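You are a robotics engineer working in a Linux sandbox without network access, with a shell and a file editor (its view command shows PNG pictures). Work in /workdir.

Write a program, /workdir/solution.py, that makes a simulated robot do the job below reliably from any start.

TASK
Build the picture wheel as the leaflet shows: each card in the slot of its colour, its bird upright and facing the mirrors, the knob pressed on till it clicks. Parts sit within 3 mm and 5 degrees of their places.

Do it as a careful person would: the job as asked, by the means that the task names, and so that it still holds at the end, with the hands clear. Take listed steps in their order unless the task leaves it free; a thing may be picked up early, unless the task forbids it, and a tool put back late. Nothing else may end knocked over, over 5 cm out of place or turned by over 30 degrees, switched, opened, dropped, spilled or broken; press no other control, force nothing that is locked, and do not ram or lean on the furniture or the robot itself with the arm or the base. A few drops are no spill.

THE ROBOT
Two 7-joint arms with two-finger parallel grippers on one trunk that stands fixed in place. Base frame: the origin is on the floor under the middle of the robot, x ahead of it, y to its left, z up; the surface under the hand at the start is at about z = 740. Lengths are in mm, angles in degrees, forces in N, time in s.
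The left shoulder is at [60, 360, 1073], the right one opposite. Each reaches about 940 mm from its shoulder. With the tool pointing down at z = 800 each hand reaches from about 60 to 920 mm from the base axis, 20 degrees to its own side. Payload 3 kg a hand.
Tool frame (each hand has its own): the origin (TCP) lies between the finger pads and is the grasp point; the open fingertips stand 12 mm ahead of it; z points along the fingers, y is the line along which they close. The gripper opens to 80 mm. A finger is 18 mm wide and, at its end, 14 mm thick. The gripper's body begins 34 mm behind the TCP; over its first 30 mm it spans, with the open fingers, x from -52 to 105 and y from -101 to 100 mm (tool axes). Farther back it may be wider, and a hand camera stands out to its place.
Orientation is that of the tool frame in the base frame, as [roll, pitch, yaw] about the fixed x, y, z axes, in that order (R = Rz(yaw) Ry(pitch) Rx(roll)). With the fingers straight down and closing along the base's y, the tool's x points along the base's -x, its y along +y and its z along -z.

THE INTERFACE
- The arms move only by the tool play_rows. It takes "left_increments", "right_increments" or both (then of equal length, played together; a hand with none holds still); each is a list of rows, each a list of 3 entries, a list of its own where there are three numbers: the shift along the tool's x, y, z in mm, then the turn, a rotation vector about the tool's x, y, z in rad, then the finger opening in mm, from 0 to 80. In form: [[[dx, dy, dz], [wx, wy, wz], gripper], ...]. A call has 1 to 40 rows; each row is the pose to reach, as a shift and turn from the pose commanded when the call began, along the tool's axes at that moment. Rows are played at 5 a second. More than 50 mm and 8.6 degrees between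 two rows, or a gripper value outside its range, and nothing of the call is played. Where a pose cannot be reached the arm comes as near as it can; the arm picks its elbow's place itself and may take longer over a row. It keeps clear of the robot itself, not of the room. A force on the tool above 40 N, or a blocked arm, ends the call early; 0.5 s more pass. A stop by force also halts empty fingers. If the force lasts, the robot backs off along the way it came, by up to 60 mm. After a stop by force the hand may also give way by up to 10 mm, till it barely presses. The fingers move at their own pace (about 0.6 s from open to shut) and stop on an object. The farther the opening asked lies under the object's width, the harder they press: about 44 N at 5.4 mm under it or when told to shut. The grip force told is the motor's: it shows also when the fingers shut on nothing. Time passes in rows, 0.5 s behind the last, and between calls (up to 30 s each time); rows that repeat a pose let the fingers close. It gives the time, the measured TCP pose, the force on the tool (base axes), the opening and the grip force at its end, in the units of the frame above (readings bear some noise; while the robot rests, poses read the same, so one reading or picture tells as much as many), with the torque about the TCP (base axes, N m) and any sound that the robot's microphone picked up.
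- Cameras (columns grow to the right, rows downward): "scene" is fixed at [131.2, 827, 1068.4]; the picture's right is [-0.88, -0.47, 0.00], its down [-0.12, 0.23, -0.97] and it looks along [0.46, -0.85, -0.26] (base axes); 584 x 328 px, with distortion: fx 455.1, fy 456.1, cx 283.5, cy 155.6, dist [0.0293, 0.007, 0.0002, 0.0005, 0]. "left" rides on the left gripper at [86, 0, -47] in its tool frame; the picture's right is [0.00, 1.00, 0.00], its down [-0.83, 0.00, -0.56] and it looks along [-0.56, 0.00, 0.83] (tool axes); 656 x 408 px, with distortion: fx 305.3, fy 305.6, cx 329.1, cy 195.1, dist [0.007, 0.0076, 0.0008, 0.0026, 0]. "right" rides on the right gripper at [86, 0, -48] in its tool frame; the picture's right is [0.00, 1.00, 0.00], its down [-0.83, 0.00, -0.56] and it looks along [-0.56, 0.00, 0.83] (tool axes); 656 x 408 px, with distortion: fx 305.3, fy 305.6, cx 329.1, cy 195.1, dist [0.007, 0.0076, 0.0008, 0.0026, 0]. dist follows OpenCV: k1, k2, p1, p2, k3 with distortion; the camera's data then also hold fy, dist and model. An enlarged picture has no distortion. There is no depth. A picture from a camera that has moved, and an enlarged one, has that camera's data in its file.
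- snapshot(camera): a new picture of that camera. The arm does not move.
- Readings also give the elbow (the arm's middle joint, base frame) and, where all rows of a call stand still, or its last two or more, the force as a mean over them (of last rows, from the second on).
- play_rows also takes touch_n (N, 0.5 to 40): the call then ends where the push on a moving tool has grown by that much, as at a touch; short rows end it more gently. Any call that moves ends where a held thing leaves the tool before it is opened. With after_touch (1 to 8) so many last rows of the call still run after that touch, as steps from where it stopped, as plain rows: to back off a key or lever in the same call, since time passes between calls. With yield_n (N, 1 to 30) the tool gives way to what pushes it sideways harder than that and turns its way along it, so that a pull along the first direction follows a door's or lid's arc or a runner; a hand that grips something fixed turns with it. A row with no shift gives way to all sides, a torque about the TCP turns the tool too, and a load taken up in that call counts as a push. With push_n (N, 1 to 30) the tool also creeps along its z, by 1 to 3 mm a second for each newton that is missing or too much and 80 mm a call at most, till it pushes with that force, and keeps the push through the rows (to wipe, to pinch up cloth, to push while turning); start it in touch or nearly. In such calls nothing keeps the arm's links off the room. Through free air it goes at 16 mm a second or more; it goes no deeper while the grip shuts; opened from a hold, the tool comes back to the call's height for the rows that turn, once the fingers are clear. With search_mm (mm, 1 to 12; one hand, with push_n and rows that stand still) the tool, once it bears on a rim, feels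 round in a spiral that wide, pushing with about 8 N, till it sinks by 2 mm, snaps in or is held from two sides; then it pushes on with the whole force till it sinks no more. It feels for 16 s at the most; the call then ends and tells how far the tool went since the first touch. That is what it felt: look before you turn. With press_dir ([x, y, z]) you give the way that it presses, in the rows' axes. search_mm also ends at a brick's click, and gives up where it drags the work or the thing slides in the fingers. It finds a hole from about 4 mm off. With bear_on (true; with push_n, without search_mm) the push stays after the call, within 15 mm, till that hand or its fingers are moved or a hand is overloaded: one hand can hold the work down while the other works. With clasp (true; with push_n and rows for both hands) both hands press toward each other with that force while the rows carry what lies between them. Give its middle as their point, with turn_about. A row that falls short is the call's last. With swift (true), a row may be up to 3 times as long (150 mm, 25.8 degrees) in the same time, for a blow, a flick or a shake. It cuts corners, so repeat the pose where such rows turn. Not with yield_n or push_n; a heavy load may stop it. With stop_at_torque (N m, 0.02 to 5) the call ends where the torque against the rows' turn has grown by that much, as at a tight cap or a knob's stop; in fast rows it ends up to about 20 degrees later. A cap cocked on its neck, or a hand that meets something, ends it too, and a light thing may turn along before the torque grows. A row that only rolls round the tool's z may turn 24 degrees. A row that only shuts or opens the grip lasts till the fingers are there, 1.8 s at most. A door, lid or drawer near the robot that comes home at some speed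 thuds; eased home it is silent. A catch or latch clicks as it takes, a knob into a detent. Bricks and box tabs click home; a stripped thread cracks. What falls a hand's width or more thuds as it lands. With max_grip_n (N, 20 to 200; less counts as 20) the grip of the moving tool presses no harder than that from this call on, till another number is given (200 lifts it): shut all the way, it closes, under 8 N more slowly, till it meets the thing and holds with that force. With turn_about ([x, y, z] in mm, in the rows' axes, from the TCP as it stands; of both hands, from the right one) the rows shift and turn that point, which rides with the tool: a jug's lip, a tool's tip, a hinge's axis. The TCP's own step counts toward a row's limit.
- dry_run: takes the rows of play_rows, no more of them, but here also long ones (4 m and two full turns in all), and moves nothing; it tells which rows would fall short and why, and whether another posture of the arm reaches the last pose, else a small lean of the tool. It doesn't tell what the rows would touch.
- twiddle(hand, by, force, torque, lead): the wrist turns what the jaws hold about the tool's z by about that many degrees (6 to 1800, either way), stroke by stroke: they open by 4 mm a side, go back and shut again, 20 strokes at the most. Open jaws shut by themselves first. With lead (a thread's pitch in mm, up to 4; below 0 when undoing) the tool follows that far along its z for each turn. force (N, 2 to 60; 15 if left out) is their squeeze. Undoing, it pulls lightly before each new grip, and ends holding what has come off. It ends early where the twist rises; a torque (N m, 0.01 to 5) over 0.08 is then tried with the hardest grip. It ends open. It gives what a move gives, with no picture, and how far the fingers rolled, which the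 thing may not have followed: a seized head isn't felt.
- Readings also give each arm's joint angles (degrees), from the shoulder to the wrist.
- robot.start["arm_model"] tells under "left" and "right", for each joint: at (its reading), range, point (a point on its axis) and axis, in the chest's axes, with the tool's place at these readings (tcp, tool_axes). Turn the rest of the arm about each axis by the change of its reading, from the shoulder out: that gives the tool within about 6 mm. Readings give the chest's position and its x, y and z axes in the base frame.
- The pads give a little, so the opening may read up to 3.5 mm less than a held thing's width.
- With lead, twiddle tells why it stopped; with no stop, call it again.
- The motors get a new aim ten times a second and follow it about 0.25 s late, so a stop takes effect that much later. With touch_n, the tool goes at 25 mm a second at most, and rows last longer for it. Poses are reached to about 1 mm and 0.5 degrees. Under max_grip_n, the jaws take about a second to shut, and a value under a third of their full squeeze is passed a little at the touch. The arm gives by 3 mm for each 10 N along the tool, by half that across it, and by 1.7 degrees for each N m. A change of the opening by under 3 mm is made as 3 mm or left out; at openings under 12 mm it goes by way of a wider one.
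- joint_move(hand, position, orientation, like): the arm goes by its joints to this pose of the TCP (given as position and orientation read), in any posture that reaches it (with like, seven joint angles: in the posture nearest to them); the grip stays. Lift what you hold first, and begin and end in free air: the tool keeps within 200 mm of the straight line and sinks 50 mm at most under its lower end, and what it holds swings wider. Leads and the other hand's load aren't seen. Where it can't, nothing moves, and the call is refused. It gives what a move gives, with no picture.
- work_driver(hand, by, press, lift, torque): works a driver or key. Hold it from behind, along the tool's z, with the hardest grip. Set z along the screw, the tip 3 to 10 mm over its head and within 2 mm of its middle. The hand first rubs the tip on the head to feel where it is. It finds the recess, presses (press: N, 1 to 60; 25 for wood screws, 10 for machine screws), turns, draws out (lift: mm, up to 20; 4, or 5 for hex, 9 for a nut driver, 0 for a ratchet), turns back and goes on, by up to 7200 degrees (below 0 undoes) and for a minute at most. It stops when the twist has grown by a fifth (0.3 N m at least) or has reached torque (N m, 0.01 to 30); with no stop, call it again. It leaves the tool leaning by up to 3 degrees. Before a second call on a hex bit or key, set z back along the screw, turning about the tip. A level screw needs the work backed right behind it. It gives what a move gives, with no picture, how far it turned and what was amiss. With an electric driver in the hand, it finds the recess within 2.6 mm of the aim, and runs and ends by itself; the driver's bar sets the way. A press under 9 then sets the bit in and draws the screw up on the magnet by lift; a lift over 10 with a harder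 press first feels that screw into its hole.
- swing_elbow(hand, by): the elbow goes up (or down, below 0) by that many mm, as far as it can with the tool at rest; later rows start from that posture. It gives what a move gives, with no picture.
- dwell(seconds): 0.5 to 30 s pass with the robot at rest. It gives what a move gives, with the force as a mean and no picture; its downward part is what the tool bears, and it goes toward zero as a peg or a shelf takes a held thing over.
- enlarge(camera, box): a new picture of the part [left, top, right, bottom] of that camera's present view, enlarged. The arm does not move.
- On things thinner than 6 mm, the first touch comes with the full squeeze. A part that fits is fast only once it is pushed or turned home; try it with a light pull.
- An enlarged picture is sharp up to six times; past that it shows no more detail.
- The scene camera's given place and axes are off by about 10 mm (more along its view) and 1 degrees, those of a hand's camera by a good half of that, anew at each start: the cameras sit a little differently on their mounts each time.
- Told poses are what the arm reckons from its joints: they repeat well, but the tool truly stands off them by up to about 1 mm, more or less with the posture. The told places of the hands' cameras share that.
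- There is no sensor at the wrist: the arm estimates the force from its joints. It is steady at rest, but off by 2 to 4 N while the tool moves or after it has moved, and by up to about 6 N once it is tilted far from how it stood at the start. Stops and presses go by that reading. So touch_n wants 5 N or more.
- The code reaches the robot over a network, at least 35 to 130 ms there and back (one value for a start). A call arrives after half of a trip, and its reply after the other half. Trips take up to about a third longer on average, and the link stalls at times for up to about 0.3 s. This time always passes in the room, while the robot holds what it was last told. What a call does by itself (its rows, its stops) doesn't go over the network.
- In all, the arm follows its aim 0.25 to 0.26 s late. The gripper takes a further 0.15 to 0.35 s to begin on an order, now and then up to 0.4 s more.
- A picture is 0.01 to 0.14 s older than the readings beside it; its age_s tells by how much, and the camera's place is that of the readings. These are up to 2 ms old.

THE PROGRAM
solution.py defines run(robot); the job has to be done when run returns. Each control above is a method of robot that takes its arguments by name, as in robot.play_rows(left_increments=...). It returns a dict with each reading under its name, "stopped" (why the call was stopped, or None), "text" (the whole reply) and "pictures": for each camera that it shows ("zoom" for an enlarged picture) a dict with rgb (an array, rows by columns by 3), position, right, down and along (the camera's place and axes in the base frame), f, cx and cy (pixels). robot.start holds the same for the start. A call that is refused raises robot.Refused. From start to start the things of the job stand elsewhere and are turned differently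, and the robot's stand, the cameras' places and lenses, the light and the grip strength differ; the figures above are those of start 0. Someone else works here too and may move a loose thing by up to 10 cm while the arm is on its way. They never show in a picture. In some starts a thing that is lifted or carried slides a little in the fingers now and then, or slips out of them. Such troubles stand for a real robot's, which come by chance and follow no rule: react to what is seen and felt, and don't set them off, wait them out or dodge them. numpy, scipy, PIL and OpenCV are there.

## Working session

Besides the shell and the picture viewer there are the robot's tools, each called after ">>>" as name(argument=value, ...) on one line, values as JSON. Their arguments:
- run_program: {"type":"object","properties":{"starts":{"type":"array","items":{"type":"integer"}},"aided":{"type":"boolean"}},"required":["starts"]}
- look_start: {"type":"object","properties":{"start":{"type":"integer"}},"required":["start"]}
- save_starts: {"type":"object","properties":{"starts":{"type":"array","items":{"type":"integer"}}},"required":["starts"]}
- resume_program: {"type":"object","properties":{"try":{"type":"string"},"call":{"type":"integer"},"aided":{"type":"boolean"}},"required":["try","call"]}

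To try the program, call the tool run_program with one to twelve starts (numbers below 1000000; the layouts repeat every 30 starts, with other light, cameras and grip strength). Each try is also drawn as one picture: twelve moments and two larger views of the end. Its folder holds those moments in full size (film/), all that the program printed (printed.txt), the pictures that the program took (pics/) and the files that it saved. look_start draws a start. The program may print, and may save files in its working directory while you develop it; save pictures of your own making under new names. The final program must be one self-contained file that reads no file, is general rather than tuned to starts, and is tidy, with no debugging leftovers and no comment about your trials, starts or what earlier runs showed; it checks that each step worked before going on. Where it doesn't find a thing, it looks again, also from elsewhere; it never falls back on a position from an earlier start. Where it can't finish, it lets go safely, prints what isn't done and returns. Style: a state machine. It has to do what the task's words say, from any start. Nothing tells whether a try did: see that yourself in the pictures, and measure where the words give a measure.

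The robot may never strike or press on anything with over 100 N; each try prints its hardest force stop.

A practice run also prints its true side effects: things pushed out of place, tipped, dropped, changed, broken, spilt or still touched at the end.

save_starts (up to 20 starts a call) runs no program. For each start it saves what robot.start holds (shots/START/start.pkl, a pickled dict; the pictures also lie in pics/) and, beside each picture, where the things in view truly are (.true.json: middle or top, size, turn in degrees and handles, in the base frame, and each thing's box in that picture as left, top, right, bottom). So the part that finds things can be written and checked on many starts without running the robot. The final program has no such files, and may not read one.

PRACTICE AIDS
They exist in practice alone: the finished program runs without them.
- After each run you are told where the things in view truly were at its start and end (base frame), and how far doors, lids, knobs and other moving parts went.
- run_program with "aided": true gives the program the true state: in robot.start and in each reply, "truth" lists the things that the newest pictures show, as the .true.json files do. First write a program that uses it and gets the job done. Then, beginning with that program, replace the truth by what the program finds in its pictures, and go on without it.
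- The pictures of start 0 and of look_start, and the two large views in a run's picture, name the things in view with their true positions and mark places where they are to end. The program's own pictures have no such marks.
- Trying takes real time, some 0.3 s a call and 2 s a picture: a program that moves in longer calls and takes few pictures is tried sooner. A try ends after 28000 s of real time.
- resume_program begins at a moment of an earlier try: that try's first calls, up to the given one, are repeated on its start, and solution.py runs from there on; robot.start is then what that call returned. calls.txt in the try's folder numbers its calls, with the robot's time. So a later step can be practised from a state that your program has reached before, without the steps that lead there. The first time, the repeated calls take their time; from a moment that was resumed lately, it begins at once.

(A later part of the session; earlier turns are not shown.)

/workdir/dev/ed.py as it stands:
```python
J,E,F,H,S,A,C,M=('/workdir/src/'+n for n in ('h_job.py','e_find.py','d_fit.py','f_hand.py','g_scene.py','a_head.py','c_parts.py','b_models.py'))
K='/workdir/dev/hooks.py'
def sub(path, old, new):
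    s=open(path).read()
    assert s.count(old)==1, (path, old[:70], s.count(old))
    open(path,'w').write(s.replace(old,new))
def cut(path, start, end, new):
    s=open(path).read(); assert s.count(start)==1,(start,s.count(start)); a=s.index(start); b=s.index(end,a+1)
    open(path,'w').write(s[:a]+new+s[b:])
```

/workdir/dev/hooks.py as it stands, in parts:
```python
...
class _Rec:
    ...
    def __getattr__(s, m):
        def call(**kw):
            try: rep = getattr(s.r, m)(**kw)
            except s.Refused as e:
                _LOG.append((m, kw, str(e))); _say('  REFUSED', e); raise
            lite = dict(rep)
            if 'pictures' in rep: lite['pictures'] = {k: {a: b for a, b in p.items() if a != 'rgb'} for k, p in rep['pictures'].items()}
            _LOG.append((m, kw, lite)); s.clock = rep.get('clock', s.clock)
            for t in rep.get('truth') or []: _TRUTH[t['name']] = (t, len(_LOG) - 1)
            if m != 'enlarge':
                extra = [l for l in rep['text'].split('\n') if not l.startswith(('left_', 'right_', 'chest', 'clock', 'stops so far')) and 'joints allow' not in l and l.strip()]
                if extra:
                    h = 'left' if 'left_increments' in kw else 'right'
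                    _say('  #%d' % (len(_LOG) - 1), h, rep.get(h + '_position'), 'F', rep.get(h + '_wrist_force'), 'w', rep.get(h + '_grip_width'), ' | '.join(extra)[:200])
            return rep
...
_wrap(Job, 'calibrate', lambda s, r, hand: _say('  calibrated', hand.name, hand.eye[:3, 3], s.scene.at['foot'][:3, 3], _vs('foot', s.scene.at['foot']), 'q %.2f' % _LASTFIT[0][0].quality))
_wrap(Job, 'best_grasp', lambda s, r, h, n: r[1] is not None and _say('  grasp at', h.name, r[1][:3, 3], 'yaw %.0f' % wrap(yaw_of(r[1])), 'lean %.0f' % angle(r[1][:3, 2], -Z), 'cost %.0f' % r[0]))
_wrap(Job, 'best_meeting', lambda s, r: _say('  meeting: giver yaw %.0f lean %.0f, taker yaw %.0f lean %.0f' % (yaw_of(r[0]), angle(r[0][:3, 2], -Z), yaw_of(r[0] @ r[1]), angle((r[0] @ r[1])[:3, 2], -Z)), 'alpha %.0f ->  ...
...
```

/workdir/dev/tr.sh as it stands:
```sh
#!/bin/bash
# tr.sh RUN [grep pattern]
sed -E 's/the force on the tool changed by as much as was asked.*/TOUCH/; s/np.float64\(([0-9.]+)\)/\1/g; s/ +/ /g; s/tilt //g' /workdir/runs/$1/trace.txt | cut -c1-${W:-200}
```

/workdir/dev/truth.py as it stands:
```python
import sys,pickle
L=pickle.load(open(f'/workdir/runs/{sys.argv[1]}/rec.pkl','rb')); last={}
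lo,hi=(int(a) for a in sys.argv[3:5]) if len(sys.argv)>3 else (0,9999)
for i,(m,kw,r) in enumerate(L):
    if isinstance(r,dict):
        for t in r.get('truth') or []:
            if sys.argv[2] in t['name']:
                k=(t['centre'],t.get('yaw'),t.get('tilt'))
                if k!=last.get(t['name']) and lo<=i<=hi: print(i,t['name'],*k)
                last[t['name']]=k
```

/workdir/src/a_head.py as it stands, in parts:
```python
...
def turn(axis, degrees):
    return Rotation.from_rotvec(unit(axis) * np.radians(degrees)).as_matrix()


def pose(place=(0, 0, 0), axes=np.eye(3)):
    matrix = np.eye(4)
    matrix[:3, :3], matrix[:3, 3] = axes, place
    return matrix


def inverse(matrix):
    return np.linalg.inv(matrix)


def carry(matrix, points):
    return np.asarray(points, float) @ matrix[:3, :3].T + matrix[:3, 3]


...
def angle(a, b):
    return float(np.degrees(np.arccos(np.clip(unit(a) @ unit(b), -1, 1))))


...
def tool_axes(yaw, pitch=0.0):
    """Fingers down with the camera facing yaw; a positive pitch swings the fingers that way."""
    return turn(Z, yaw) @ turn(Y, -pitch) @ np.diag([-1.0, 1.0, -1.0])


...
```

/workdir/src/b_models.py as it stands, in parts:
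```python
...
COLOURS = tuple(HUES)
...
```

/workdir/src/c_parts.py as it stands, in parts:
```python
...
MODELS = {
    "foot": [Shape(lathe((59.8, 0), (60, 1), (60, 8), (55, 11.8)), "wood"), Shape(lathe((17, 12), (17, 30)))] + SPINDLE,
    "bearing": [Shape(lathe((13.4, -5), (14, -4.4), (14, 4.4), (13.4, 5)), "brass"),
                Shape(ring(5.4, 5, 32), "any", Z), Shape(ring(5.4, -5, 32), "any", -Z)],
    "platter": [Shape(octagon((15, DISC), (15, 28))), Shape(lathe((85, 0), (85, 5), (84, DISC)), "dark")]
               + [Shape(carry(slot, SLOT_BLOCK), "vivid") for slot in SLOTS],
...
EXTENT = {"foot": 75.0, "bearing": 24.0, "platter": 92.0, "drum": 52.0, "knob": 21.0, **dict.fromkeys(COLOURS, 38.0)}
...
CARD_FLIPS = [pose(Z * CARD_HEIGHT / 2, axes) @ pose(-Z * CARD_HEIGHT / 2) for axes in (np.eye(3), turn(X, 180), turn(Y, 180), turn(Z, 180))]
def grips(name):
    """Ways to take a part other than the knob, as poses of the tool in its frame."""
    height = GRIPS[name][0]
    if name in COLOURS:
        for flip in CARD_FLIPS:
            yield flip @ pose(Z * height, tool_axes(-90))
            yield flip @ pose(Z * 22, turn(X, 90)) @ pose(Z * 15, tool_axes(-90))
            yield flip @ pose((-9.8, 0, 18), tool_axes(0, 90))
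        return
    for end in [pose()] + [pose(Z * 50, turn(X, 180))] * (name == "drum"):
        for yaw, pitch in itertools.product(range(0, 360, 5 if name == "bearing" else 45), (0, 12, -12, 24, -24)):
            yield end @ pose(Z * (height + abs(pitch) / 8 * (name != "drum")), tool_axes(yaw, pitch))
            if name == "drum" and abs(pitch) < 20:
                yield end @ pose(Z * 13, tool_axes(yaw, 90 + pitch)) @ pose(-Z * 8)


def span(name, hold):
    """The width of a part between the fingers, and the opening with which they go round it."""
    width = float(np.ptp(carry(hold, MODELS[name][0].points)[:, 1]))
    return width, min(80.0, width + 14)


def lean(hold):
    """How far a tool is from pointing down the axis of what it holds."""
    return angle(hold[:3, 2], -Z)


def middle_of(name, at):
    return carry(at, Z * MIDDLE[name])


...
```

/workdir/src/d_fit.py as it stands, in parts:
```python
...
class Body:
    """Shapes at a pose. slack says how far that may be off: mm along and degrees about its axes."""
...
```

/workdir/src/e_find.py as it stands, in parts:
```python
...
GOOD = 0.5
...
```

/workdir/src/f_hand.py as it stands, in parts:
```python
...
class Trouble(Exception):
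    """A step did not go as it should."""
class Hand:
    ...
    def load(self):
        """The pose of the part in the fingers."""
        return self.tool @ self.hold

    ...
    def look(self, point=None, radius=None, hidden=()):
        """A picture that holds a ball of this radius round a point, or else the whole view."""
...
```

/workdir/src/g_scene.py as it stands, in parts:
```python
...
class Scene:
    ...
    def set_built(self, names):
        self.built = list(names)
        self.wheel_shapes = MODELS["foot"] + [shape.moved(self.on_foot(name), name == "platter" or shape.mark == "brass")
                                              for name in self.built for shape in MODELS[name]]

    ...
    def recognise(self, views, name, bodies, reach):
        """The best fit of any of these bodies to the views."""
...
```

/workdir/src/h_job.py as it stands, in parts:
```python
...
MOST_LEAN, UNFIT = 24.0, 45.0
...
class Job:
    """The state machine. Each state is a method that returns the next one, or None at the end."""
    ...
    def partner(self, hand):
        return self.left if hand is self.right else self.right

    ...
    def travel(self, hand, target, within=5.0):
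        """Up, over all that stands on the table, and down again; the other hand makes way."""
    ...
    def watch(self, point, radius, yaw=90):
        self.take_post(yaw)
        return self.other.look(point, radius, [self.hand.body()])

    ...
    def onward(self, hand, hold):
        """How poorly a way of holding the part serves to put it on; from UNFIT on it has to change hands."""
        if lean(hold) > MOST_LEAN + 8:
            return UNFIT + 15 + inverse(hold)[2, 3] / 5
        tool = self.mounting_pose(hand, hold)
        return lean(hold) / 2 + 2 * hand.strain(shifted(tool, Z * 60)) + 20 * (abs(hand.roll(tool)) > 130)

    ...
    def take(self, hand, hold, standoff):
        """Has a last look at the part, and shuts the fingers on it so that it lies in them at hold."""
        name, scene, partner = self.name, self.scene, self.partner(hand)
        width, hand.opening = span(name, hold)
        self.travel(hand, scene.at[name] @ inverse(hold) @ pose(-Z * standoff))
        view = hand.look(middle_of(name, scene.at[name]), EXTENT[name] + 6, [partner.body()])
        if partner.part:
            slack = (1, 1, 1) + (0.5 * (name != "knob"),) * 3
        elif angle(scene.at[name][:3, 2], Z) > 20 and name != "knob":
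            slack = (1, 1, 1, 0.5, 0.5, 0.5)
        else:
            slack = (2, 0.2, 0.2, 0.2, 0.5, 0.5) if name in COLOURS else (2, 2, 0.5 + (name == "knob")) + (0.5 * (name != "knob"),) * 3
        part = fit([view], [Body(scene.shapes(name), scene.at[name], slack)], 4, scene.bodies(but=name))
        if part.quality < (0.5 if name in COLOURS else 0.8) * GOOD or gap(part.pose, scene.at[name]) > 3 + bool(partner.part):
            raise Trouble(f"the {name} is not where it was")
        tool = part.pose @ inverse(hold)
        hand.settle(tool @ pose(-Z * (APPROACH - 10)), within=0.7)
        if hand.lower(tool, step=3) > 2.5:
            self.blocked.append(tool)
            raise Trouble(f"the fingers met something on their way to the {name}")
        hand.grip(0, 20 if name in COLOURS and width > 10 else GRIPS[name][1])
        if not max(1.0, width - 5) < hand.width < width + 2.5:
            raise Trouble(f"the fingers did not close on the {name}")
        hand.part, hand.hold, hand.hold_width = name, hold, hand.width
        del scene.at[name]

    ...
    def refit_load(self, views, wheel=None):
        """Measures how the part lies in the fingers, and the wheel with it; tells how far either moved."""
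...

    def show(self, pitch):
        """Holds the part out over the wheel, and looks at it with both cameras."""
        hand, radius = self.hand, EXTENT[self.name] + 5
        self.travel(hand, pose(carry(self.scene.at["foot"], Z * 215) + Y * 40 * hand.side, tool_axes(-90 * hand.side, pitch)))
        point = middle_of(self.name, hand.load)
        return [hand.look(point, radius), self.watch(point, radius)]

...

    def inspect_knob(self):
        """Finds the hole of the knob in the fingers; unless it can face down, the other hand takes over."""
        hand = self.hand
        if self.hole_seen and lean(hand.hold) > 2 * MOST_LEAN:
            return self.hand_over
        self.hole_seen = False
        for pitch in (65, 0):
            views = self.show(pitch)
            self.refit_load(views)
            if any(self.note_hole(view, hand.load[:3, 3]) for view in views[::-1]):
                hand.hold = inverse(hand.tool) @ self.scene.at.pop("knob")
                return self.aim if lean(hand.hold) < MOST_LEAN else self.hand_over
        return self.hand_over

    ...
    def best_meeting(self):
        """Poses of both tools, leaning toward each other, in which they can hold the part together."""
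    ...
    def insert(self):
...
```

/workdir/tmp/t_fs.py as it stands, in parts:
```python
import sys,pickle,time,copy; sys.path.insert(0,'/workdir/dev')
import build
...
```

```bash
cd /workdir && cat > tmp/e6.py <<'EOF'
import sys; sys.path.insert(0,'/workdir/dev')
from ed import *
cut(J,'    def show(self, pitch):','    def inspect_knob(self):','''    def show(self, yaw, pitch):
        """Holds the part out over the wheel, and looks at it with both cameras."""
        hand, radius = self.hand, EXTENT[self.name] + 5
        self.travel(hand, pose(carry(self.scene.at["foot"], Z * 215) + Y * 40 * hand.side, tool_axes(-yaw * hand.side, pitch)))
        point = middle_of(self.name, hand.load)
        return [hand.look(point, radius), self.watch(point, radius)]

    def inspect_card(self):
        """Finds which way round a card lies in the fingers, from a view of its picture."""
        hand = self.hand
        by_faces = abs(hand.hold[1, 0]) > 0.7
        for yaw, pitch in ((20, 0), (160, 0)) if by_faces else ((90, 65),):
            views = self.show(yaw, pitch)
            card = self.scene.recognise(views, self.name, [Body(MODELS[self.name], hand.load @ flip, (3,) * 6) for flip in CARD_FLIPS], 8)
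            if card.quality > GOOD and any(angle(card.pose[:3, 0], view.place - card.place) < 70 for view in views):
                hand.hold, self.in_doubt = inverse(hand.tool) @ card.pose, False
                self.refit_load(views)
                return self.consider
        raise Trouble(f"the picture of the {self.name} card does not show")

''')
sub(J,"views = self.show(pitch)","views = self.show(90, pitch)")
EOF
python tmp/e6.py && python dev/build.py && cat tmp/t_meet.py tmp/t_fs.py; cat dev/replay.py | head -60
```

```text
1903 lines
import sys,pickle,time,copy; sys.path.insert(0,'/workdir/dev')
import build
G={'__name__':'x','_LIVE':True}; exec(build.s,G); globals().update({k:v for k,v in G.items() if not k.startswith('__')})
for _ in range(5):
    t=pose((0,0,0),Rotation.random().as_matrix()); assert abs(wrap(yaw_of(t)-bearing_of(align(t[:3,2],-Z)@t[:3,1])+90))<1e-3
S=[x for x in pickle.load(open('runs/015_start8/snaps.pkl','rb')) if x[0]==371][0]; L=pickle.load(open('runs/015_start8/rec.pkl','rb'))
class R: start=L[371][2]; clock=0
j=G['_restore'](R,S[2])
for al,az in [(180,0),(157,180),(137,180),(117,180),(105,180),(117,90),(117,-90),(117,0),(137,45),(137,135),(90,180),(78,180),(40,0),(40,90)]:
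    h=turn(Z,az)@turn(Y,al)@Z; j.hand.hold=pose((0,0,7),align(-Z,h)); t=time.time(); print(al,az,end=''); j.best_meeting(); 
print(time.time()-t)
import sys,pickle,time,copy; sys.path.insert(0,'/workdir/dev')
import build
G={'__name__':'x','_LIVE':True}; exec(build.s,G); globals().update({k:v for k,v in G.items() if not k.startswith('__')})
class R: start=pickle.load(open('shots/0/start.pkl','rb')); clock=0
j=Job(R)
for f in [(531,58),(372,-8),(300,50),(662,4),(631,74),(610,85),(732,22),(700,150),(760,0),(450,190),(500,-170)]:
    j.scene.at['foot']=pose((*f,740)); t=time.time(); a=j.first_slot(); print(f,a,[j.serves(a-45*k) for k in range(5)],'%.2f'%(time.time()-t))
j.scene.at['foot']=pose((566,17,740)); j.name='drum'; j.scene.at['drum']=pose((823,-55,740),turn(Z,10)); j.best_grasp()
j.scene.at['foot']=pose((760,60,740)); j.scene.at['drum']=pose((623,-155,740),turn(Z,10)); j.best_grasp()
j.scene.at['foot']=pose((560,60,740)); j.scene.at['drum']=pose((809,-223,740),turn(Z,10)); j.best_grasp()
"""replay.py RUN [calls..] [own]: feeds a recorded run's replies to the present code, state by state from the recorded snapshots."""
import sys,pickle,glob,os,copy
import numpy as np, cv2
sys.path.insert(0,'/workdir/dev')
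class End(BaseException): pass
def load(run,own=False):
    import build
    G={'_LIVE':True,'__name__':'sol','_SKEW':[0]}
    exec(compile(open(f'{run}/solution.py').read() if own else build.s,'solution.py','exec'),G)
    if not own: G['Hand'].reach=lambda s,*t,**k: s.move(*t)
    return G
def replay(run,want=None,own=False,G=None,recal=True,states=None):
    L=pickle.load(open(f'{run}/rec.pkl','rb')); G=G or load(run,own); S=pickle.load(open(f'{run}/snaps.pkl','rb'))
    fs=sorted(glob.glob(f'{run}/pics/*_zoom.png'),key=lambda f:int(os.path.basename(f).split('_')[0]))
    fs=fs[len(fs)-sum(1 for e in L if e[0]=='enlarge' and not isinstance(e[2],str)):]
    moved=lambda e: isinstance(e[2],dict) and 'left_position' in e[2] and e[0]!='enlarge'
    class R:
        class Refused(Exception): pass
        start=L[0][2]; n=0; extra=0; hi=0
        def __getattr__(s,m):
            def call(**kw):
                if m=='dry_run' and L[min(s.n+1,len(L)-1)][0]!='dry_run': return {'text':''}
                if m!='enlarge' and (s.n>=s.hi or L[s.n+1][0]!=m or ('left_increments' in kw)!=('left_increments' in L[s.n+1][1])):
                    s.extra+=1
                    if s.extra>8: print('diverged at',s.n); raise End
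                    G['_SKEW'][0]+=1
                    return dict([e[2] for e in L[:s.n+1] if moved(e)][-1],stopped=None)
                s.extra=0
                while m=='enlarge' and s.n<s.hi and L[s.n+1][0]!='enlarge':
                    s.n+=1; G['_SKEW'][0]-=1
                    if moved(L[s.n]): G['_JOB'].left.readings[0]=L[s.n][2]
                s.n+=1
                if s.n>s.hi or m=='enlarge' and kw['camera']!=L[s.n][1]['camera']: print('diverged (camera) at',s.n); raise End
                rep=L[s.n][2]
                if isinstance(rep,str): raise s.Refused(rep)
                rep=dict(rep)
                if m=='enlarge':
                    k=sum(1 for e in L[:s.n] if e[0]=='enlarge' and not isinstance(e[2],str))
                    rep['pictures']={'zoom':dict(rep['pictures']['zoom'],rgb=cv2.imread(fs[k])[...,::-1].copy())}
                return rep
            return call
    mounts=None
    for i,(n,state,snap) in enumerate(S):
        hi=S[i+1][0] if i+1<len(S) else len(L)-1
        if hi==n or not hasattr(G['Job'],state): continue
        if want and not any(n<c<=hi for c in want): continue
        if states and state not in states: continue
        r=R(); r.n,r.hi=n,hi; G['_SKEW'][0]=0; rec=G['_Rec'](r); G['_LOG'][:]=L[:n+1]
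        for k,e in enumerate(L[:n+1]):
            for t in (e[2].get('truth') or [] if isinstance(e[2],dict) else []): G['_TRUTH'][t['name']]=(t,k)
        j=G['_JOB']=G['_restore'](rec,copy.deepcopy(snap)); j.left.readings[0]=[e[2] for e in L[:n+1] if moved(e)][-1]
        if mounts:
            for h in (j.left,j.right): vars(h.mount).update(mounts[h.name])
        try: getattr(j,state)()
        except (End,G['Trouble']): pass
        if state=='survey' and recal and getattr(j,'calibrated',0): mounts={h.name:dict(vars(h.mount)) for h in (j.left,j.right)}
    return G
def draw(G,entry):
    n,views,bodies,q,among,errs=entry; out=[]
    for view,er in zip(views,errs):
```

```bash
cd /workdir && cat > tmp/t_meet.py <<'EOF'
import sys,pickle,time,copy; sys.path.insert(0,'/workdir/dev')
import build
G={'__name__':'x','_LIVE':True}; exec(build.s,G); globals().update({k:v for k,v in G.items() if not k.startswith('__')})
class R: start=pickle.load(open('shots/0/start.pkl','rb')); clock=0
j=Job(R); j.scene.at['foot']=pose((560,20,740)); j.scene.set_built(['bearing','platter'])
def chain(name,grip,hand):
    j.name=name; j.hand=hand; j.other=j.partner(hand); hold=inverse(grip)
    for k in range(4):
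        j.hand.hold=hold; j.hand.part=name; j.other.part=None
        j.hand.readings[0]=dict(j.hand.readings[0]); j.hand.readings[0][j.hand.name+'_grip_width']=span(name,hold)[0]
        c=j.onward(j.hand,hold); print('   ',j.hand.name,'lean %.0f'%lean(hold),'tcp in part',inverse(hold)[:3,3],'onward %.0f'%c,'span %.1f'%span(name,hold)[0])
        if c<UNFIT: return
        t=time.time()
        try: tool,g=j.best_meeting()
        except Trouble as e: print('   ',e); return
        print('    %.1fs'%(time.time()-t))
        hold=inverse(g)@hold; j.hand,j.other=j.other,j.hand
gs=list(grips('red'))
for i,g in enumerate(gs):
    print('card grip',i); chain('red',g,j.right)
for end in (pose(),pose(Z*50,turn(X,180))):
    for g in (pose(Z*46,tool_axes(0,0)),pose(Z*13,tool_axes(0,90))@pose(-Z*8)):
        print('drum'); chain('drum',end@g,j.right)
EOF
python tmp/t_meet.py
```

```text
card grip 0
    right lean 0 tcp in part [ 0.  0. 47.] onward 0 span 3.0
card grip 1
    right lean 90 tcp in part [ -0. -15.  22.] onward 64 span 3.0
  meeting: giver yaw -255 lean 90, taker yaw -105 lean 90 alpha 90 -> 90
    0.1s
    left lean 90 tcp in part [ 0. 15. 22.] onward 64 span 3.0
  meeting: giver yaw -105 lean 90, taker yaw -255 lean 90 alpha 90 -> 90
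    0.0s
    right lean 90 tcp in part [  0. -15.  22.] onward 64 span 3.0
  meeting: giver yaw -255 lean 90, taker yaw -105 lean 90 alpha 90 -> 90
    0.0s
    left lean 90 tcp in part [ 0. 15. 22.] onward 64 span 3.0
  meeting: giver yaw -105 lean 90, taker yaw -255 lean 90 alpha 90 -> 90
    0.0s
card grip 2
    right lean 90 tcp in part [-9.8  0.  18. ] onward 64 span 39.8
  meeting: giver yaw 19 lean 111, taker yaw -109 lean 111 alpha 90 -> 0
    0.0s
    left lean 0 tcp in part [ 0. -0. 47.] onward 0 span 3.0
card grip 3
    right lean 180 tcp in part [ 0. -0.  5.] onward 61 span 3.0
  meeting: giver yaw 15 lean 90, taker yaw -15 lean 90 alpha 180 -> 0
    0.0s
    left lean 0 tcp in part [-0. -0. 47.] onward 0 span 3.0
card grip 4
    right lean 90 tcp in part [ 0. 15. 30.] onward 66 span 3.0
  meeting: giver yaw -255 lean 90, taker yaw -105 lean 90 alpha 90 -> 90
    0.0s
    left lean 90 tcp in part [ -0. -15.  30.] onward 66 span 3.0
  meeting: giver yaw -105 lean 90, taker yaw -255 lean 90 alpha 90 -> 90
    0.0s
    right lean 90 tcp in part [-0. 15. 30.] onward 66 span 3.0
  meeting: giver yaw -255 lean 90, taker yaw -105 lean 90 alpha 90 -> 90
    0.0s
    left lean 90 tcp in part [ -0. -15.  30.] onward 66 span 3.0
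  meeting: giver yaw -105 lean 90, taker yaw -255 lean 90 alpha 90 -> 90
    0.0s
card grip 5
    right lean 90 tcp in part [-9.8  0.  34. ] onward 67 span 39.8
  meeting: giver yaw -257 lean 52, taker yaw -13 lean 52 alpha 90 -> 180
    0.0s
    left lean 180 tcp in part [ 0. -0.  5.] onward 61 span 3.0
  meeting: giver yaw -120 lean 90, taker yaw -60 lean 90 alpha 180 -> 0
    0.0s
    right lean 0 tcp in part [-0.  0. 47.] onward 0 span 3.0
card grip 6
    right lean 180 tcp in part [0. 0. 5.] onward 61 span 3.0
  meeting: giver yaw -240 lean 90, taker yaw 60 lean 90 alpha 180 -> 0
    0.0s
    left lean 0 tcp in part [-0. -0. 47.] onward 0 span 3.0
card grip 7
    right lean 90 tcp in part [ -0. -15.  30.] onward 66 span 3.0
  meeting: giver yaw -255 lean 90, taker yaw -105 lean 90 alpha 90 -> 90
    0.0s
    left lean 90 tcp in part [ 0. 15. 30.] onward 66 span 3.0
  meeting: giver yaw -105 lean 90, taker yaw -255 lean 90 alpha 90 -> 90
    0.0s
    right lean 90 tcp in part [ -0. -15.  30.] onward 66 span 3.0
  meeting: giver yaw -255 lean 90, taker yaw -105 lean 90 alpha 90 -> 90
    0.0s
    left lean 90 tcp in part [-0. 15. 30.] onward 66 span 3.0
  meeting: giver yaw -105 lean 90, taker yaw -255 lean 90 alpha 90 -> 90
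    0.0s
card grip 8
    right lean 90 tcp in part [ 9.8  0.  34. ] onward 67 span 39.8
  meeting: giver yaw -257 lean 52, taker yaw -13 lean 52 alpha 90 -> 180
    0.0s
    left lean 180 tcp in part [0. 0. 5.] onward 61 span 3.0
  meeting: giver yaw -90 lean 90, taker yaw -270 lean 90 alpha 180 -> 0
    0.0s
    right lean 0 tcp in part [-0.  0. 47.] onward 0 span 3.0
card grip 9
    right lean 0 tcp in part [-0. -0. 47.] onward 57 span 3.0
  meeting: giver yaw 19 lean 60, taker yaw -109 lean 60 alpha 0 -> 90
    0.0s
    left lean 90 tcp in part [-9.8  0.  18. ] onward 64 span 39.8
  meeting: giver yaw -19 lean 111, taker yaw -251 lean 111 alpha 90 -> 0
    0.0s
    right lean 0 tcp in part [ 0. -0. 47.] onward 0 span 3.0
card grip 10
    right lean 90 tcp in part [ 0. 15. 22.] onward 64 span 3.0
  meeting: giver yaw -255 lean 90, taker yaw -105 lean 90 alpha 90 -> 90
    0.0s
    left lean 90 tcp in part [ -0. -15.  22.] onward 64 span 3.0
  meeting: giver yaw -105 lean 90, taker yaw -255 lean 90 alpha 90 -> 90
    0.0s
    right lean 90 tcp in part [ 0. 15. 22.] onward 64 span 3.0
  meeting: giver yaw -255 lean 90, taker yaw -105 lean 90 alpha 90 -> 90
    0.0s
    left lean 90 tcp in part [ -0. -15.  22.] onward 64 span 3.0
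  meeting: giver yaw -105 lean 90, taker yaw -255 lean 90 alpha 90 -> 90
    0.0s
card grip 11
    right lean 90 tcp in part [ 9.8 -0.  18. ] onward 64 span 39.8
  meeting: giver yaw -251 lean 60, taker yaw -19 lean 60 alpha 90 -> 0
    0.0s
    left lean 0 tcp in part [-0.  0. 47.] onward 0 span 3.0
drum
    right lean 0 tcp in part [-0.  0. 46.] onward 0 span 66.6
drum
    right lean 90 tcp in part [-8.  0. 13.] onward 63 span 66.6
  meeting: giver yaw -257 lean 52, taker yaw -103 lean 52 alpha 90 -> 0
    0.0s
    left lean 0 tcp in part [ 0.  0. 46.] onward 0 span 66.6
drum
    right lean 180 tcp in part [-0. -0.  4.] onward 61 span 66.6
  meeting: giver yaw 90 lean 90, taker yaw -90 lean 90 alpha 180 -> 0
    0.1s
    left lean 0 tcp in part [-0.  0. 46.] onward 0 span 66.6
drum
    right lean 90 tcp in part [-8. -0. 37.] onward 67 span 66.6
  meeting: giver yaw -257 lean 52, taker yaw -103 lean 52 alpha 90 -> 180
    0.2s
    left lean 180 tcp in part [ 0. -0.  4.] onward 61 span 66.6
  meeting: giver yaw -90 lean 90, taker yaw 0 lean 90 alpha 180 -> 0
    0.1s
    right lean 0 tcp in part [-0.  0. 46.] onward 0 span 66.6
```

```bash
cd /workdir && grep -l "slipped" runs/*/trace.txt | while read f; do echo $f; grep -B4 "slipped out" $f | cut -c1-220 | head -14; done
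```

```text
runs/010_start0/trace.txt
[grasp blue] #325 t=471
  grasp at [ 556.4 -208.8  797.7] yaw -265 lean 1
  lower left 0.4 F [-0.9, 0.5, -0.7]
  #332 right [554.7, -207.7, 823.2] F [0.2, 0.7, -0.5] w 0.0 stopped in row 4 (right hand): the held thing left the tool; the commanded pose is now the measured one
  TROUBLE the blue slipped out of the fingers #332 q [np.float64(0.98)]
runs/015_start0/trace.txt
  hole [-0.3  4.9 -8.7] alpha 29 score 0.07 65
  hole [ 8.6 -1.6  4.8] alpha 119 score 0.25 65
[set_down knob] #639 t=1054
  #640 right [461.7, -106.4, 1046.4] F [-1.2, 1.2, 0.7] w 0.0 heard: thud | stopped in row 11 (right hand): the held thing left the tool; the commanded pose is now the measured one
  TROUBLE the knob slipped out of the fingers #640 q [0.97]
runs/019_start4/trace.txt
  #39 right [370.4, -414.1, 764.0] F [-1.1, 0.6, 0.8] w 22.3 stops so far: 7, the hardest at 100 N
  #40 right [370.5, -414.1, 764.0] F [-1.1, 0.5, 0.7] w 22.0 stops so far: 7, the hardest at 100 N
[inspect_knob knob] #40 t=662
  #41 right [396.4, -129.2, 934.5] F [-1.6, 0.3, 1.2] w 0.0 heard: thud | stops so far: 7, the hardest at 100 N | stopped in row 14 (right hand): the held thing left the tool; the commanded pose is now the measured one
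  TROUBLE the knob slipped out of the fingers #41 q [0.91]
runs/025_start21/trace.txt
  lower left -0.6 F [-1.1, 2.7, -0.2]
  took right 67.7 [-1.1, 2.4, 0.0] [6.1, 32.5, 18.2, 120.2, -20.7, 30.7, -36.3]
[aim drum] #102 t=170
  #103 right [579.2, -115.5, 914.9] F [-1.9, 2.0, -0.8] w 0.0 stopped in row 3 (right hand): the held thing left the tool; the commanded pose is now the measured one
  TROUBLE the drum slipped out of the fingers #103 q [0.84]
runs/025_start9/trace.txt
  lower left 0.2 F [-0.1, -1.1, 0.6]
  took right 67.6 [-0.2, -0.3, 0.5] [22.2, 37.5, 6.1, 107.2, -17.7, 43.1, -30.0]
[aim drum] #121 t=202
  #122 right [516.6, -44.3, 922.5] F [-0.8, -0.4, 1.1] w 0.0 heard: thud | stopped in row 9 (right hand): the held thing left the tool; the commanded pose is now the measured one
  TROUBLE the drum slipped out of the fingers #122 q [0.93]
```

```bash
cd /workdir && cat > tmp/e7.py <<'EOF'
import sys; sys.path.insert(0,'/workdir/dev')
from ed import *
sub(C,'''            yield flip @ pose(Z * 22, turn(X, 90)) @ pose(Z * 15, tool_axes(-90))
''','''            yield from (flip @ pose(Z * 22, turn(X, 90)) @ pose(Z * 15, tool_axes(yaw)) for yaw in (90, -90))
''')
sub(J,'''            return UNFIT + 15 + inverse(hold)[2, 3] / 5
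''','''            return UNFIT + 15 + carry(inverse(hold), X * 15)[2] / 5 + 15 * by_edges(self.name, hold)
''')
sub(C,'''def lean(hold):''','''def by_edges(name, hold):
    return name in COLOURS and abs(hold[1, 0]) < 0.7


def lean(hold):''')
sub(J,'''        by_faces = abs(hand.hold[1, 0]) > 0.7
        for yaw, pitch in ((20, 0), (160, 0)) if by_faces else ((90, 65),):''','''        for yaw, pitch in ((90, 65),) if by_edges(self.name, hand.hold) else ((20, 0), (160, 0)):''')
sub(J,"20 if name in COLOURS and width > 10 else","20 if by_edges(name, hold) else")
EOF
python tmp/e7.py && python tmp/t_meet.py | grep -v "s$" | head -90
```

```text
card grip 0
    right lean 0 tcp in part [ 0.  0. 47.] onward 0 span 3.0
card grip 1
    right lean 90 tcp in part [  0. -15.  22.] onward 61 span 3.0
  meeting: giver yaw -257 lean 52, taker yaw -103 lean 52 alpha 90 -> 0
    left lean 0 tcp in part [-0. -0. 47.] onward 52 span 3.0
  meeting: giver yaw -103 lean 52, taker yaw -257 lean 52 alpha 0 -> 90
    right lean 90 tcp in part [  0. -15.  22.] onward 61 span 3.0
  meeting: giver yaw -257 lean 52, taker yaw -103 lean 52 alpha 90 -> 0
    left lean 0 tcp in part [-0. -0. 47.] onward 52 span 3.0
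  meeting: giver yaw -103 lean 52, taker yaw -257 lean 52 alpha 0 -> 90
card grip 2
    right lean 90 tcp in part [ -0. -15.  22.] onward 67 span 3.0
  meeting: giver yaw -255 lean 90, taker yaw -105 lean 90 alpha 90 -> 90
    left lean 90 tcp in part [ 0. 15. 22.] onward 67 span 3.0
  meeting: giver yaw -105 lean 90, taker yaw -255 lean 90 alpha 90 -> 90
    right lean 90 tcp in part [  0. -15.  22.] onward 67 span 3.0
  meeting: giver yaw -255 lean 90, taker yaw -105 lean 90 alpha 90 -> 90
    left lean 90 tcp in part [ 0. 15. 22.] onward 67 span 3.0
  meeting: giver yaw -105 lean 90, taker yaw -255 lean 90 alpha 90 -> 90
card grip 3
    right lean 90 tcp in part [-9.8  0.  18. ] onward 76 span 39.8
  meeting: giver yaw 19 lean 111, taker yaw -109 lean 111 alpha 90 -> 0
    left lean 0 tcp in part [ 0. -0. 47.] onward 0 span 3.0
card grip 4
    right lean 180 tcp in part [ 0. -0.  5.] onward 61 span 3.0
  meeting: giver yaw 15 lean 90, taker yaw -15 lean 90 alpha 180 -> 0
    left lean 0 tcp in part [-0. -0. 47.] onward 0 span 3.0
card grip 5
    right lean 90 tcp in part [-0. 15. 30.] onward 69 span 3.0
  meeting: giver yaw -257 lean 52, taker yaw -103 lean 52 alpha 90 -> 180
    left lean 180 tcp in part [ 0. -0.  5.] onward 61 span 3.0
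  meeting: giver yaw -120 lean 90, taker yaw -60 lean 90 alpha 180 -> 0
    right lean 0 tcp in part [ 0. -0. 47.] onward 0 span 3.0
card grip 6
    right lean 90 tcp in part [ 0. 15. 30.] onward 63 span 3.0
  meeting: giver yaw -255 lean 90, taker yaw -105 lean 90 alpha 90 -> 90
    left lean 90 tcp in part [  0. -15.  22.] onward 61 span 3.0
  meeting: giver yaw -103 lean 52, taker yaw -257 lean 52 alpha 90 -> 0
    right lean 0 tcp in part [-0. -0. 47.] onward 0 span 3.0
card grip 7
    right lean 90 tcp in part [-9.8  0.  34. ] onward 85 span 39.8
  meeting: giver yaw -257 lean 52, taker yaw -13 lean 52 alpha 90 -> 180
    left lean 180 tcp in part [ 0. -0.  5.] onward 61 span 3.0
  meeting: giver yaw -120 lean 90, taker yaw -60 lean 90 alpha 180 -> 0
    right lean 0 tcp in part [-0.  0. 47.] onward 0 span 3.0
card grip 8
    right lean 180 tcp in part [0. 0. 5.] onward 61 span 3.0
  meeting: giver yaw -240 lean 90, taker yaw 60 lean 90 alpha 180 -> 0
    left lean 0 tcp in part [-0. -0. 47.] onward 0 span 3.0
card grip 9
    right lean 90 tcp in part [ -0. -15.  30.] onward 69 span 3.0
  meeting: giver yaw -257 lean 52, taker yaw -103 lean 52 alpha 90 -> 180
    left lean 180 tcp in part [ 0. -0.  5.] onward 61 span 3.0
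  meeting: giver yaw -90 lean 90, taker yaw -270 lean 90 alpha 180 -> 0
    right lean 0 tcp in part [ 0.  0. 47.] onward 0 span 3.0
card grip 10
    right lean 90 tcp in part [ -0. -15.  30.] onward 63 span 3.0
  meeting: giver yaw -255 lean 90, taker yaw -105 lean 90 alpha 90 -> 90
    left lean 90 tcp in part [ 0. 15. 22.] onward 61 span 3.0
  meeting: giver yaw -103 lean 52, taker yaw -257 lean 52 alpha 90 -> 0
    right lean 0 tcp in part [ 0.  0. 47.] onward 57 span 3.0
  meeting: giver yaw -257 lean 52, taker yaw -103 lean 52 alpha 0 -> 90
    left lean 90 tcp in part [ 0. 15. 22.] onward 61 span 3.0
  meeting: giver yaw -103 lean 52, taker yaw -257 lean 52 alpha 90 -> 0
card grip 11
    right lean 90 tcp in part [ 9.8  0.  34. ] onward 85 span 39.8
  meeting: giver yaw -257 lean 52, taker yaw -13 lean 52 alpha 90 -> 180
    left lean 180 tcp in part [0. 0. 5.] onward 61 span 3.0
  meeting: giver yaw -90 lean 90, taker yaw -270 lean 90 alpha 180 -> 0
    right lean 0 tcp in part [-0.  0. 47.] onward 0 span 3.0
card grip 12
    right lean 0 tcp in part [-0. -0. 47.] onward 57 span 3.0
  meeting: giver yaw -257 lean 52, taker yaw -103 lean 52 alpha 0 -> 90
    left lean 90 tcp in part [ 0. 15. 22.] onward 61 span 3.0
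  meeting: giver yaw -103 lean 52, taker yaw -257 lean 52 alpha 90 -> 0
    right lean 0 tcp in part [ 0.  0. 47.] onward 57 span 3.0
  meeting: giver yaw -257 lean 52, taker yaw -103 lean 52 alpha 0 -> 90
    left lean 90 tcp in part [ 0. 15. 22.] onward 61 span 3.0
  meeting: giver yaw -103 lean 52, taker yaw -257 lean 52 alpha 90 -> 0
card grip 13
    right lean 90 tcp in part [ 0. 15. 22.] onward 61 span 3.0
  meeting: giver yaw -257 lean 52, taker yaw -103 lean 52 alpha 90 -> 0
    left lean 0 tcp in part [ 0.  0. 47.] onward 0 span 3.0
card grip 14
    right lean 90 tcp in part [ 0. 15. 22.] onward 67 span 3.0
  meeting: giver yaw -255 lean 90, taker yaw -105 lean 90 alpha 90 -> 90
    left lean 90 tcp in part [ -0. -15.  22.] onward 67 span 3.0
  meeting: giver yaw -105 lean 90, taker yaw -255 lean 90 alpha 90 -> 90
    right lean 90 tcp in part [ 0. 15. 22.] onward 67 span 3.0
```

```bash
cd /workdir && cat > tmp/e8.py <<'EOF'
import sys; sys.path.insert(0,'/workdir/dev')
from ed import *
sub(J,'''            return UNFIT + 15 + carry(inverse(hold), X * 15)[2] / 5 + 15 * by_edges(self.name, hold)
''','''            return UNFIT + (180 - lean(hold)) / 4 + 10 * hold[0, 2] + inverse(hold)[2, 3] / 10 + 12 * by_edges(self.name, hold)
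''')
EOF
python tmp/e8.py && python tmp/t_meet.py | grep -v "s$" | grep -v meeting | awk '/grip|drum/{printf "\n%s: ",$0; next}{printf "%s/%s/%s  ",$1,$3,$(NF-2)}'
```

```text
card grip 0: right/0/0  
card grip 1: right/90/60  left/0/52  right/180/46  left/0/0  
card grip 2: right/90/80  left/90/60  right/0/57  left/180/46  
card grip 3: right/90/71  left/0/0  
card grip 4: right/180/46  left/0/0  
card grip 5: right/90/80  left/180/46  right/0/0  
card grip 6: right/90/60  left/90/60  right/0/0  
card grip 7: right/90/93  left/180/46  right/0/0  
card grip 8: right/180/46  left/0/0  
card grip 9: right/90/80  left/180/46  right/0/0  
card grip 10: right/90/60  left/90/60  right/0/57  left/180/46  
card grip 11: right/90/93  left/180/46  right/0/0  
card grip 12: right/0/57  left/180/46  right/0/0  
card grip 13: right/90/60  left/0/0  
card grip 14: right/90/80  left/90/60  right/0/0  
card grip 15: right/90/71  left/0/0  
drum: right/0/0  
drum: right/90/59  left/0/0  
drum: right/180/45  left/0/0  
drum: right/90/81  left/180/45  right/0/0  
```

```bash
cd /workdir; W=150 dev/tr.sh 025_start9 | sed -n '/aim drum/,$p' | head -20; python dev/build.py 025_start9@122@recover; python dev/truth.py 025_start9 drum 120 150 | tail -4
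```

```text
[aim drum] #121 t=202
 #122 right [516.6, -44.3, 922.5] F [-0.8, -0.4, 1.1] w 0.0 heard: thud | stopped in row 9 (right hand): the held thing left the tool; the commanded p
 TROUBLE the drum slipped out of the fingers #122 q [0.93]
[recover drum] #122 t=204
[locate drum] #124 t=206
 measure drum False [516.6 -44.3 747.3] q 0.09
 measure drum False [477.1 -61.9 748.2] q 0.26
 measure drum False [479.7 -58.8 742.4] q 0.26
 measure drum False [465.5 -75.9 736.7] q 0.13
 measure drum False [ 868.6 -243.8 744. ] q 0.10
 measure drum False [ 797.5 -159.8 744.7] q 0.23
 TROUBLE the drum is nowhere to be seen #162 q [0.0]
[recover drum] #162 t=266
[locate drum] #162 t=266
 measure drum False [378.4 50.1 746.2] q 0.20
 measure drum False [ 798.1 -155.7 744.9] q 0.19
 measure drum False [478.5 -57.2 744.9] q 0.26
 measure drum False [ 791.4 -160.1 747.4] q 0.28
 measure drum False [501.6 -69.7 743.6] q 0.15
 measure drum False [615. -78.1 744.4] q 0.08
resume at (122, 'recover')
1909 lines
121 mirror drum [606.0, -91.0, 801.0] -154.0 10
122 mirror drum [487.0, -46.0, 774.0] 151.0 90
```

>>> resume_program(try="025_start9", call=122, aided=true)

```text
start 9: the program ran to its end; ended at 310 s after 66 calls; force stops 0; side effects: none; picture: runs/026_start9/film.png
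truly, at the start (base frame, mm): walnut wheel foot middle [372.0, 26.0, 799.0], turned 91.0 degrees; brass bearing middle [361.0, 343.0, 753.0], turned -44.0 degrees; slotted platter middle [531.0, 315.0, 762.0], turned -32.0 degrees; mirror drum middle [606.0, -91.0, 777.0], turned -154.0 degrees; red bird card middle [464.0, -187.0, 774.0], turned -90.0 degrees; orange bird card middle [394.0, -241.0, 774.0], turned -90.0 degrees; yellow bird card middle [464.0, -295.0, 774.0], turned -90.0 degrees; green bird card middle [394.0, -133.0, 774.0], turned -90.0 degrees; teal bird card middle [394.0, -295.0, 774.0], turned -90.0 degrees; blue bird card middle [464.0, -241.0, 774.0], turned -90.0 degrees; purple bird card middle [394.0, -187.0, 774.0], turned -90.0 degrees; pink bird card middle [464.0, -133.0, 774.0], turned -90.0 degrees; ball knob middle [615.0, -260.0, 759.0], turned -121.0 degrees; bird card board middle [489.0, -214.0, 748.0], turned -90.0 degrees; platter board middle [497.0, 307.0, 750.0], turned -77.0 degrees; picture wheel leaflet middle [852.0, -7.0, 873.0], turned -87.0 degrees
truly, at the end (base frame, mm): walnut wheel foot middle [372.0, 26.0, 799.0], turned 91.0 degrees; slotted platter middle [372.0, 26.0, 794.0], turned -22.0 degrees; mirror drum middle [487.0, -46.0, 774.0], turned 151.0 degrees; red bird card middle [464.0, -187.0, 774.0], turned -90.0 degrees; orange bird card middle [394.0, -241.0, 774.0], turned -90.0 degrees; yellow bird card middle [464.0, -295.0, 774.0], turned -90.0 degrees; green bird card middle [394.0, -133.0, 774.0], turned -90.0 degrees; teal bird card middle [394.0, -295.0, 774.0], turned -90.0 degrees; blue bird card middle [464.0, -241.0, 774.0], turned -90.0 degrees; purple bird card middle [394.0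, -187.0, 774.0], turned -90.0 degrees; pink bird card middle [464.0, -133.0, 774.0], turned -90.0 degrees; ball knob middle [615.0, -260.0, 759.0], turned -121.0 degrees; platter board middle [497.0, 307.0, 750.0], turned -77.0 degrees; bird card board middle [489.0, -214.0, 748.0], turned -90.0 degrees
drum: the drum is not where it was
drum: the drum is not where it was
drum: the drum is not where it was
drum: the drum is not where it was
drum: the drum is not where it was
drum: the drum is not where it was
drum: the drum is not where it was
drum: the drum is not where it was
drum: the drum is not where it was
Not done: drum, red, orange, yellow, green, teal, blue, purple, pink, knob
calls 67 clock 310.1 cpu 14
```

```bash
cd /workdir; W=170 dev/tr.sh 026_start9 | head -30; ls runs/026_start9 runs/026_start9/pics | head -30
```

```text
[recover drum] #0 t=0
[locate drum] #2 t=206
 measure drum False [516.6 -44.4 747.3] q 0.18
 measure drum True [473. -72.2 771.6] ERR [ 1. 0.9 -3.4] 92/90 dyaw 4.1 q 0.66
[grasp drum] #14 t=225
 grasp at right [478.6 -62.1 779.1] yaw 61 lean 10 cost 84
 grasp at left [478.6 -62.1 779.1] yaw 61 lean 10 cost 88
 TROUBLE the drum is not where it was #16 q [0.56]
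[recover drum] #16 t=229
[locate drum] #16 t=229
 measure drum True [473. -72.3 771.5] ERR [ 1.1 0.8 -3.4] 92/90 dyaw 4.4 q 0.62
[grasp drum] #20 t=236
 grasp at right [478.6 -62.2 779. ] yaw 61 lean 10 cost 84
 grasp at left [478.6 -62.2 779. ] yaw 61 lean 10 cost 88
 TROUBLE the drum is not where it was #22 q [0.56]
[recover drum] #22 t=239
[locate drum] #22 t=239
 measure drum True [473. -72.3 771.6] ERR [ 1. 0.8 -3.3] 92/90 dyaw 5.2 q 0.62
[grasp drum] #26 t=245
 grasp at right [478.6 -62.2 779.1] yaw 61 lean 10 cost 84
 grasp at left [478.6 -62.2 779.1] yaw 61 lean 10 cost 88
 TROUBLE the drum is not where it was #28 q [0.61]
[recover drum] #28 t=248
[locate drum] #28 t=248
 measure drum True [473.1 -72.4 771.6] ERR [ 1.1 0.7 -3.3] 92/90 dyaw 6.2 q 0.61
[grasp drum] #32 t=255
 grasp at right [478.7 -62.3 779.1] yaw 61 lean 10 cost 84
 grasp at left [478.7 -62.3 779.1] yaw 61 lean 10 cost 88
 TROUBLE the drum is not where it was #34 q [0.64]
[recover drum] #34 t=258
runs/026_start9:
calls.txt
film
film.png
pics
printed.txt
rec.pkl
snaps.pkl
solution.py
trace.txt

runs/026_start9/pics:
154_zoom.json
154_zoom.png
156_zoom.json
156_zoom.png
158_zoom.json
158_zoom.png
160_zoom.json
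160_zoom.png
163_zoom.json
163_zoom.png
165_zoom.json
165_zoom.png
167_zoom.json
167_zoom.png
169_zoom.json
169_zoom.png
172_zoom.json
172_zoom.png
```

```bash
cd /workdir && sed -n 60,100p dev/replay.py; python dev/replay.py runs/026_start9 14 16 2>&1 | tail
```

```text
    for view,er in zip(views,errs):
        view.error=er; im=np.clip(view.rgb,0,255).astype(np.uint8).copy()
        for b in bodies:
            S=G['outline'](view,b,[o for o in bodies if o is not b]+among)
            if not S: continue
            off,w=G['match_edges'](view,S,3); tol=max(1.3,.2*view.scale(b.place))
            for p,o,ww in zip(np.vstack([s[2] for s in S]),off,w):
                cv2.circle(im,(int(p[0]*16),int(p[1]*16)),22,(0,255,0) if abs(o)<tol and ww>.15 else (255,0,255),-1,cv2.LINE_AA,4)
        cv2.putText(im,'#%d q %s'%(n,np.round(q,2)),(5,20),0,.6,(255,255,0),2); out.append(cv2.resize(im,(656,408)))
    return out
def sheet(ims,path='/workdir/tmp/a.png',cols=3,scale=1.):
    cols=min(cols,len(ims)); ims=ims+[np.zeros_like(ims[0])]*(-len(ims)%cols)
    W=np.vstack([np.hstack(ims[k:k+cols]) for k in range(0,len(ims),cols)])
    cv2.imwrite(path,cv2.resize(W,None,fx=scale,fy=scale,interpolation=cv2.INTER_AREA)[...,::-1])
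if __name__=='__main__':
    run=sys.argv[1]; calls=[int(a) for a in sys.argv[2:] if a.isdigit()]
    G=replay(run,calls,own='own' in sys.argv)
    ims=[]
    for c in calls:
        e=[f for f in G['_FITS'] if f[0]==c]
        if e: ims+=draw(G,e[-1])
    if ims: sheet(ims,scale=.8)
[locate drum] #2 t=0
  measure drum False [516.6 -44.4 747.3]  q 0.18
  measure drum True [473.  -72.2 771.6] ERR [ 1.   0.9 -3.4] tilt 92/90 dyaw 4.1 q 0.66
[grasp drum] #14 t=0
  grasp at right [478.6 -62.1 779.1] yaw 61 lean 10 cost 84
  grasp at left [478.6 -62.1 779.1] yaw 61 lean 10 cost 88
  TROUBLE the drum is not where it was #16 q [0.56]
```

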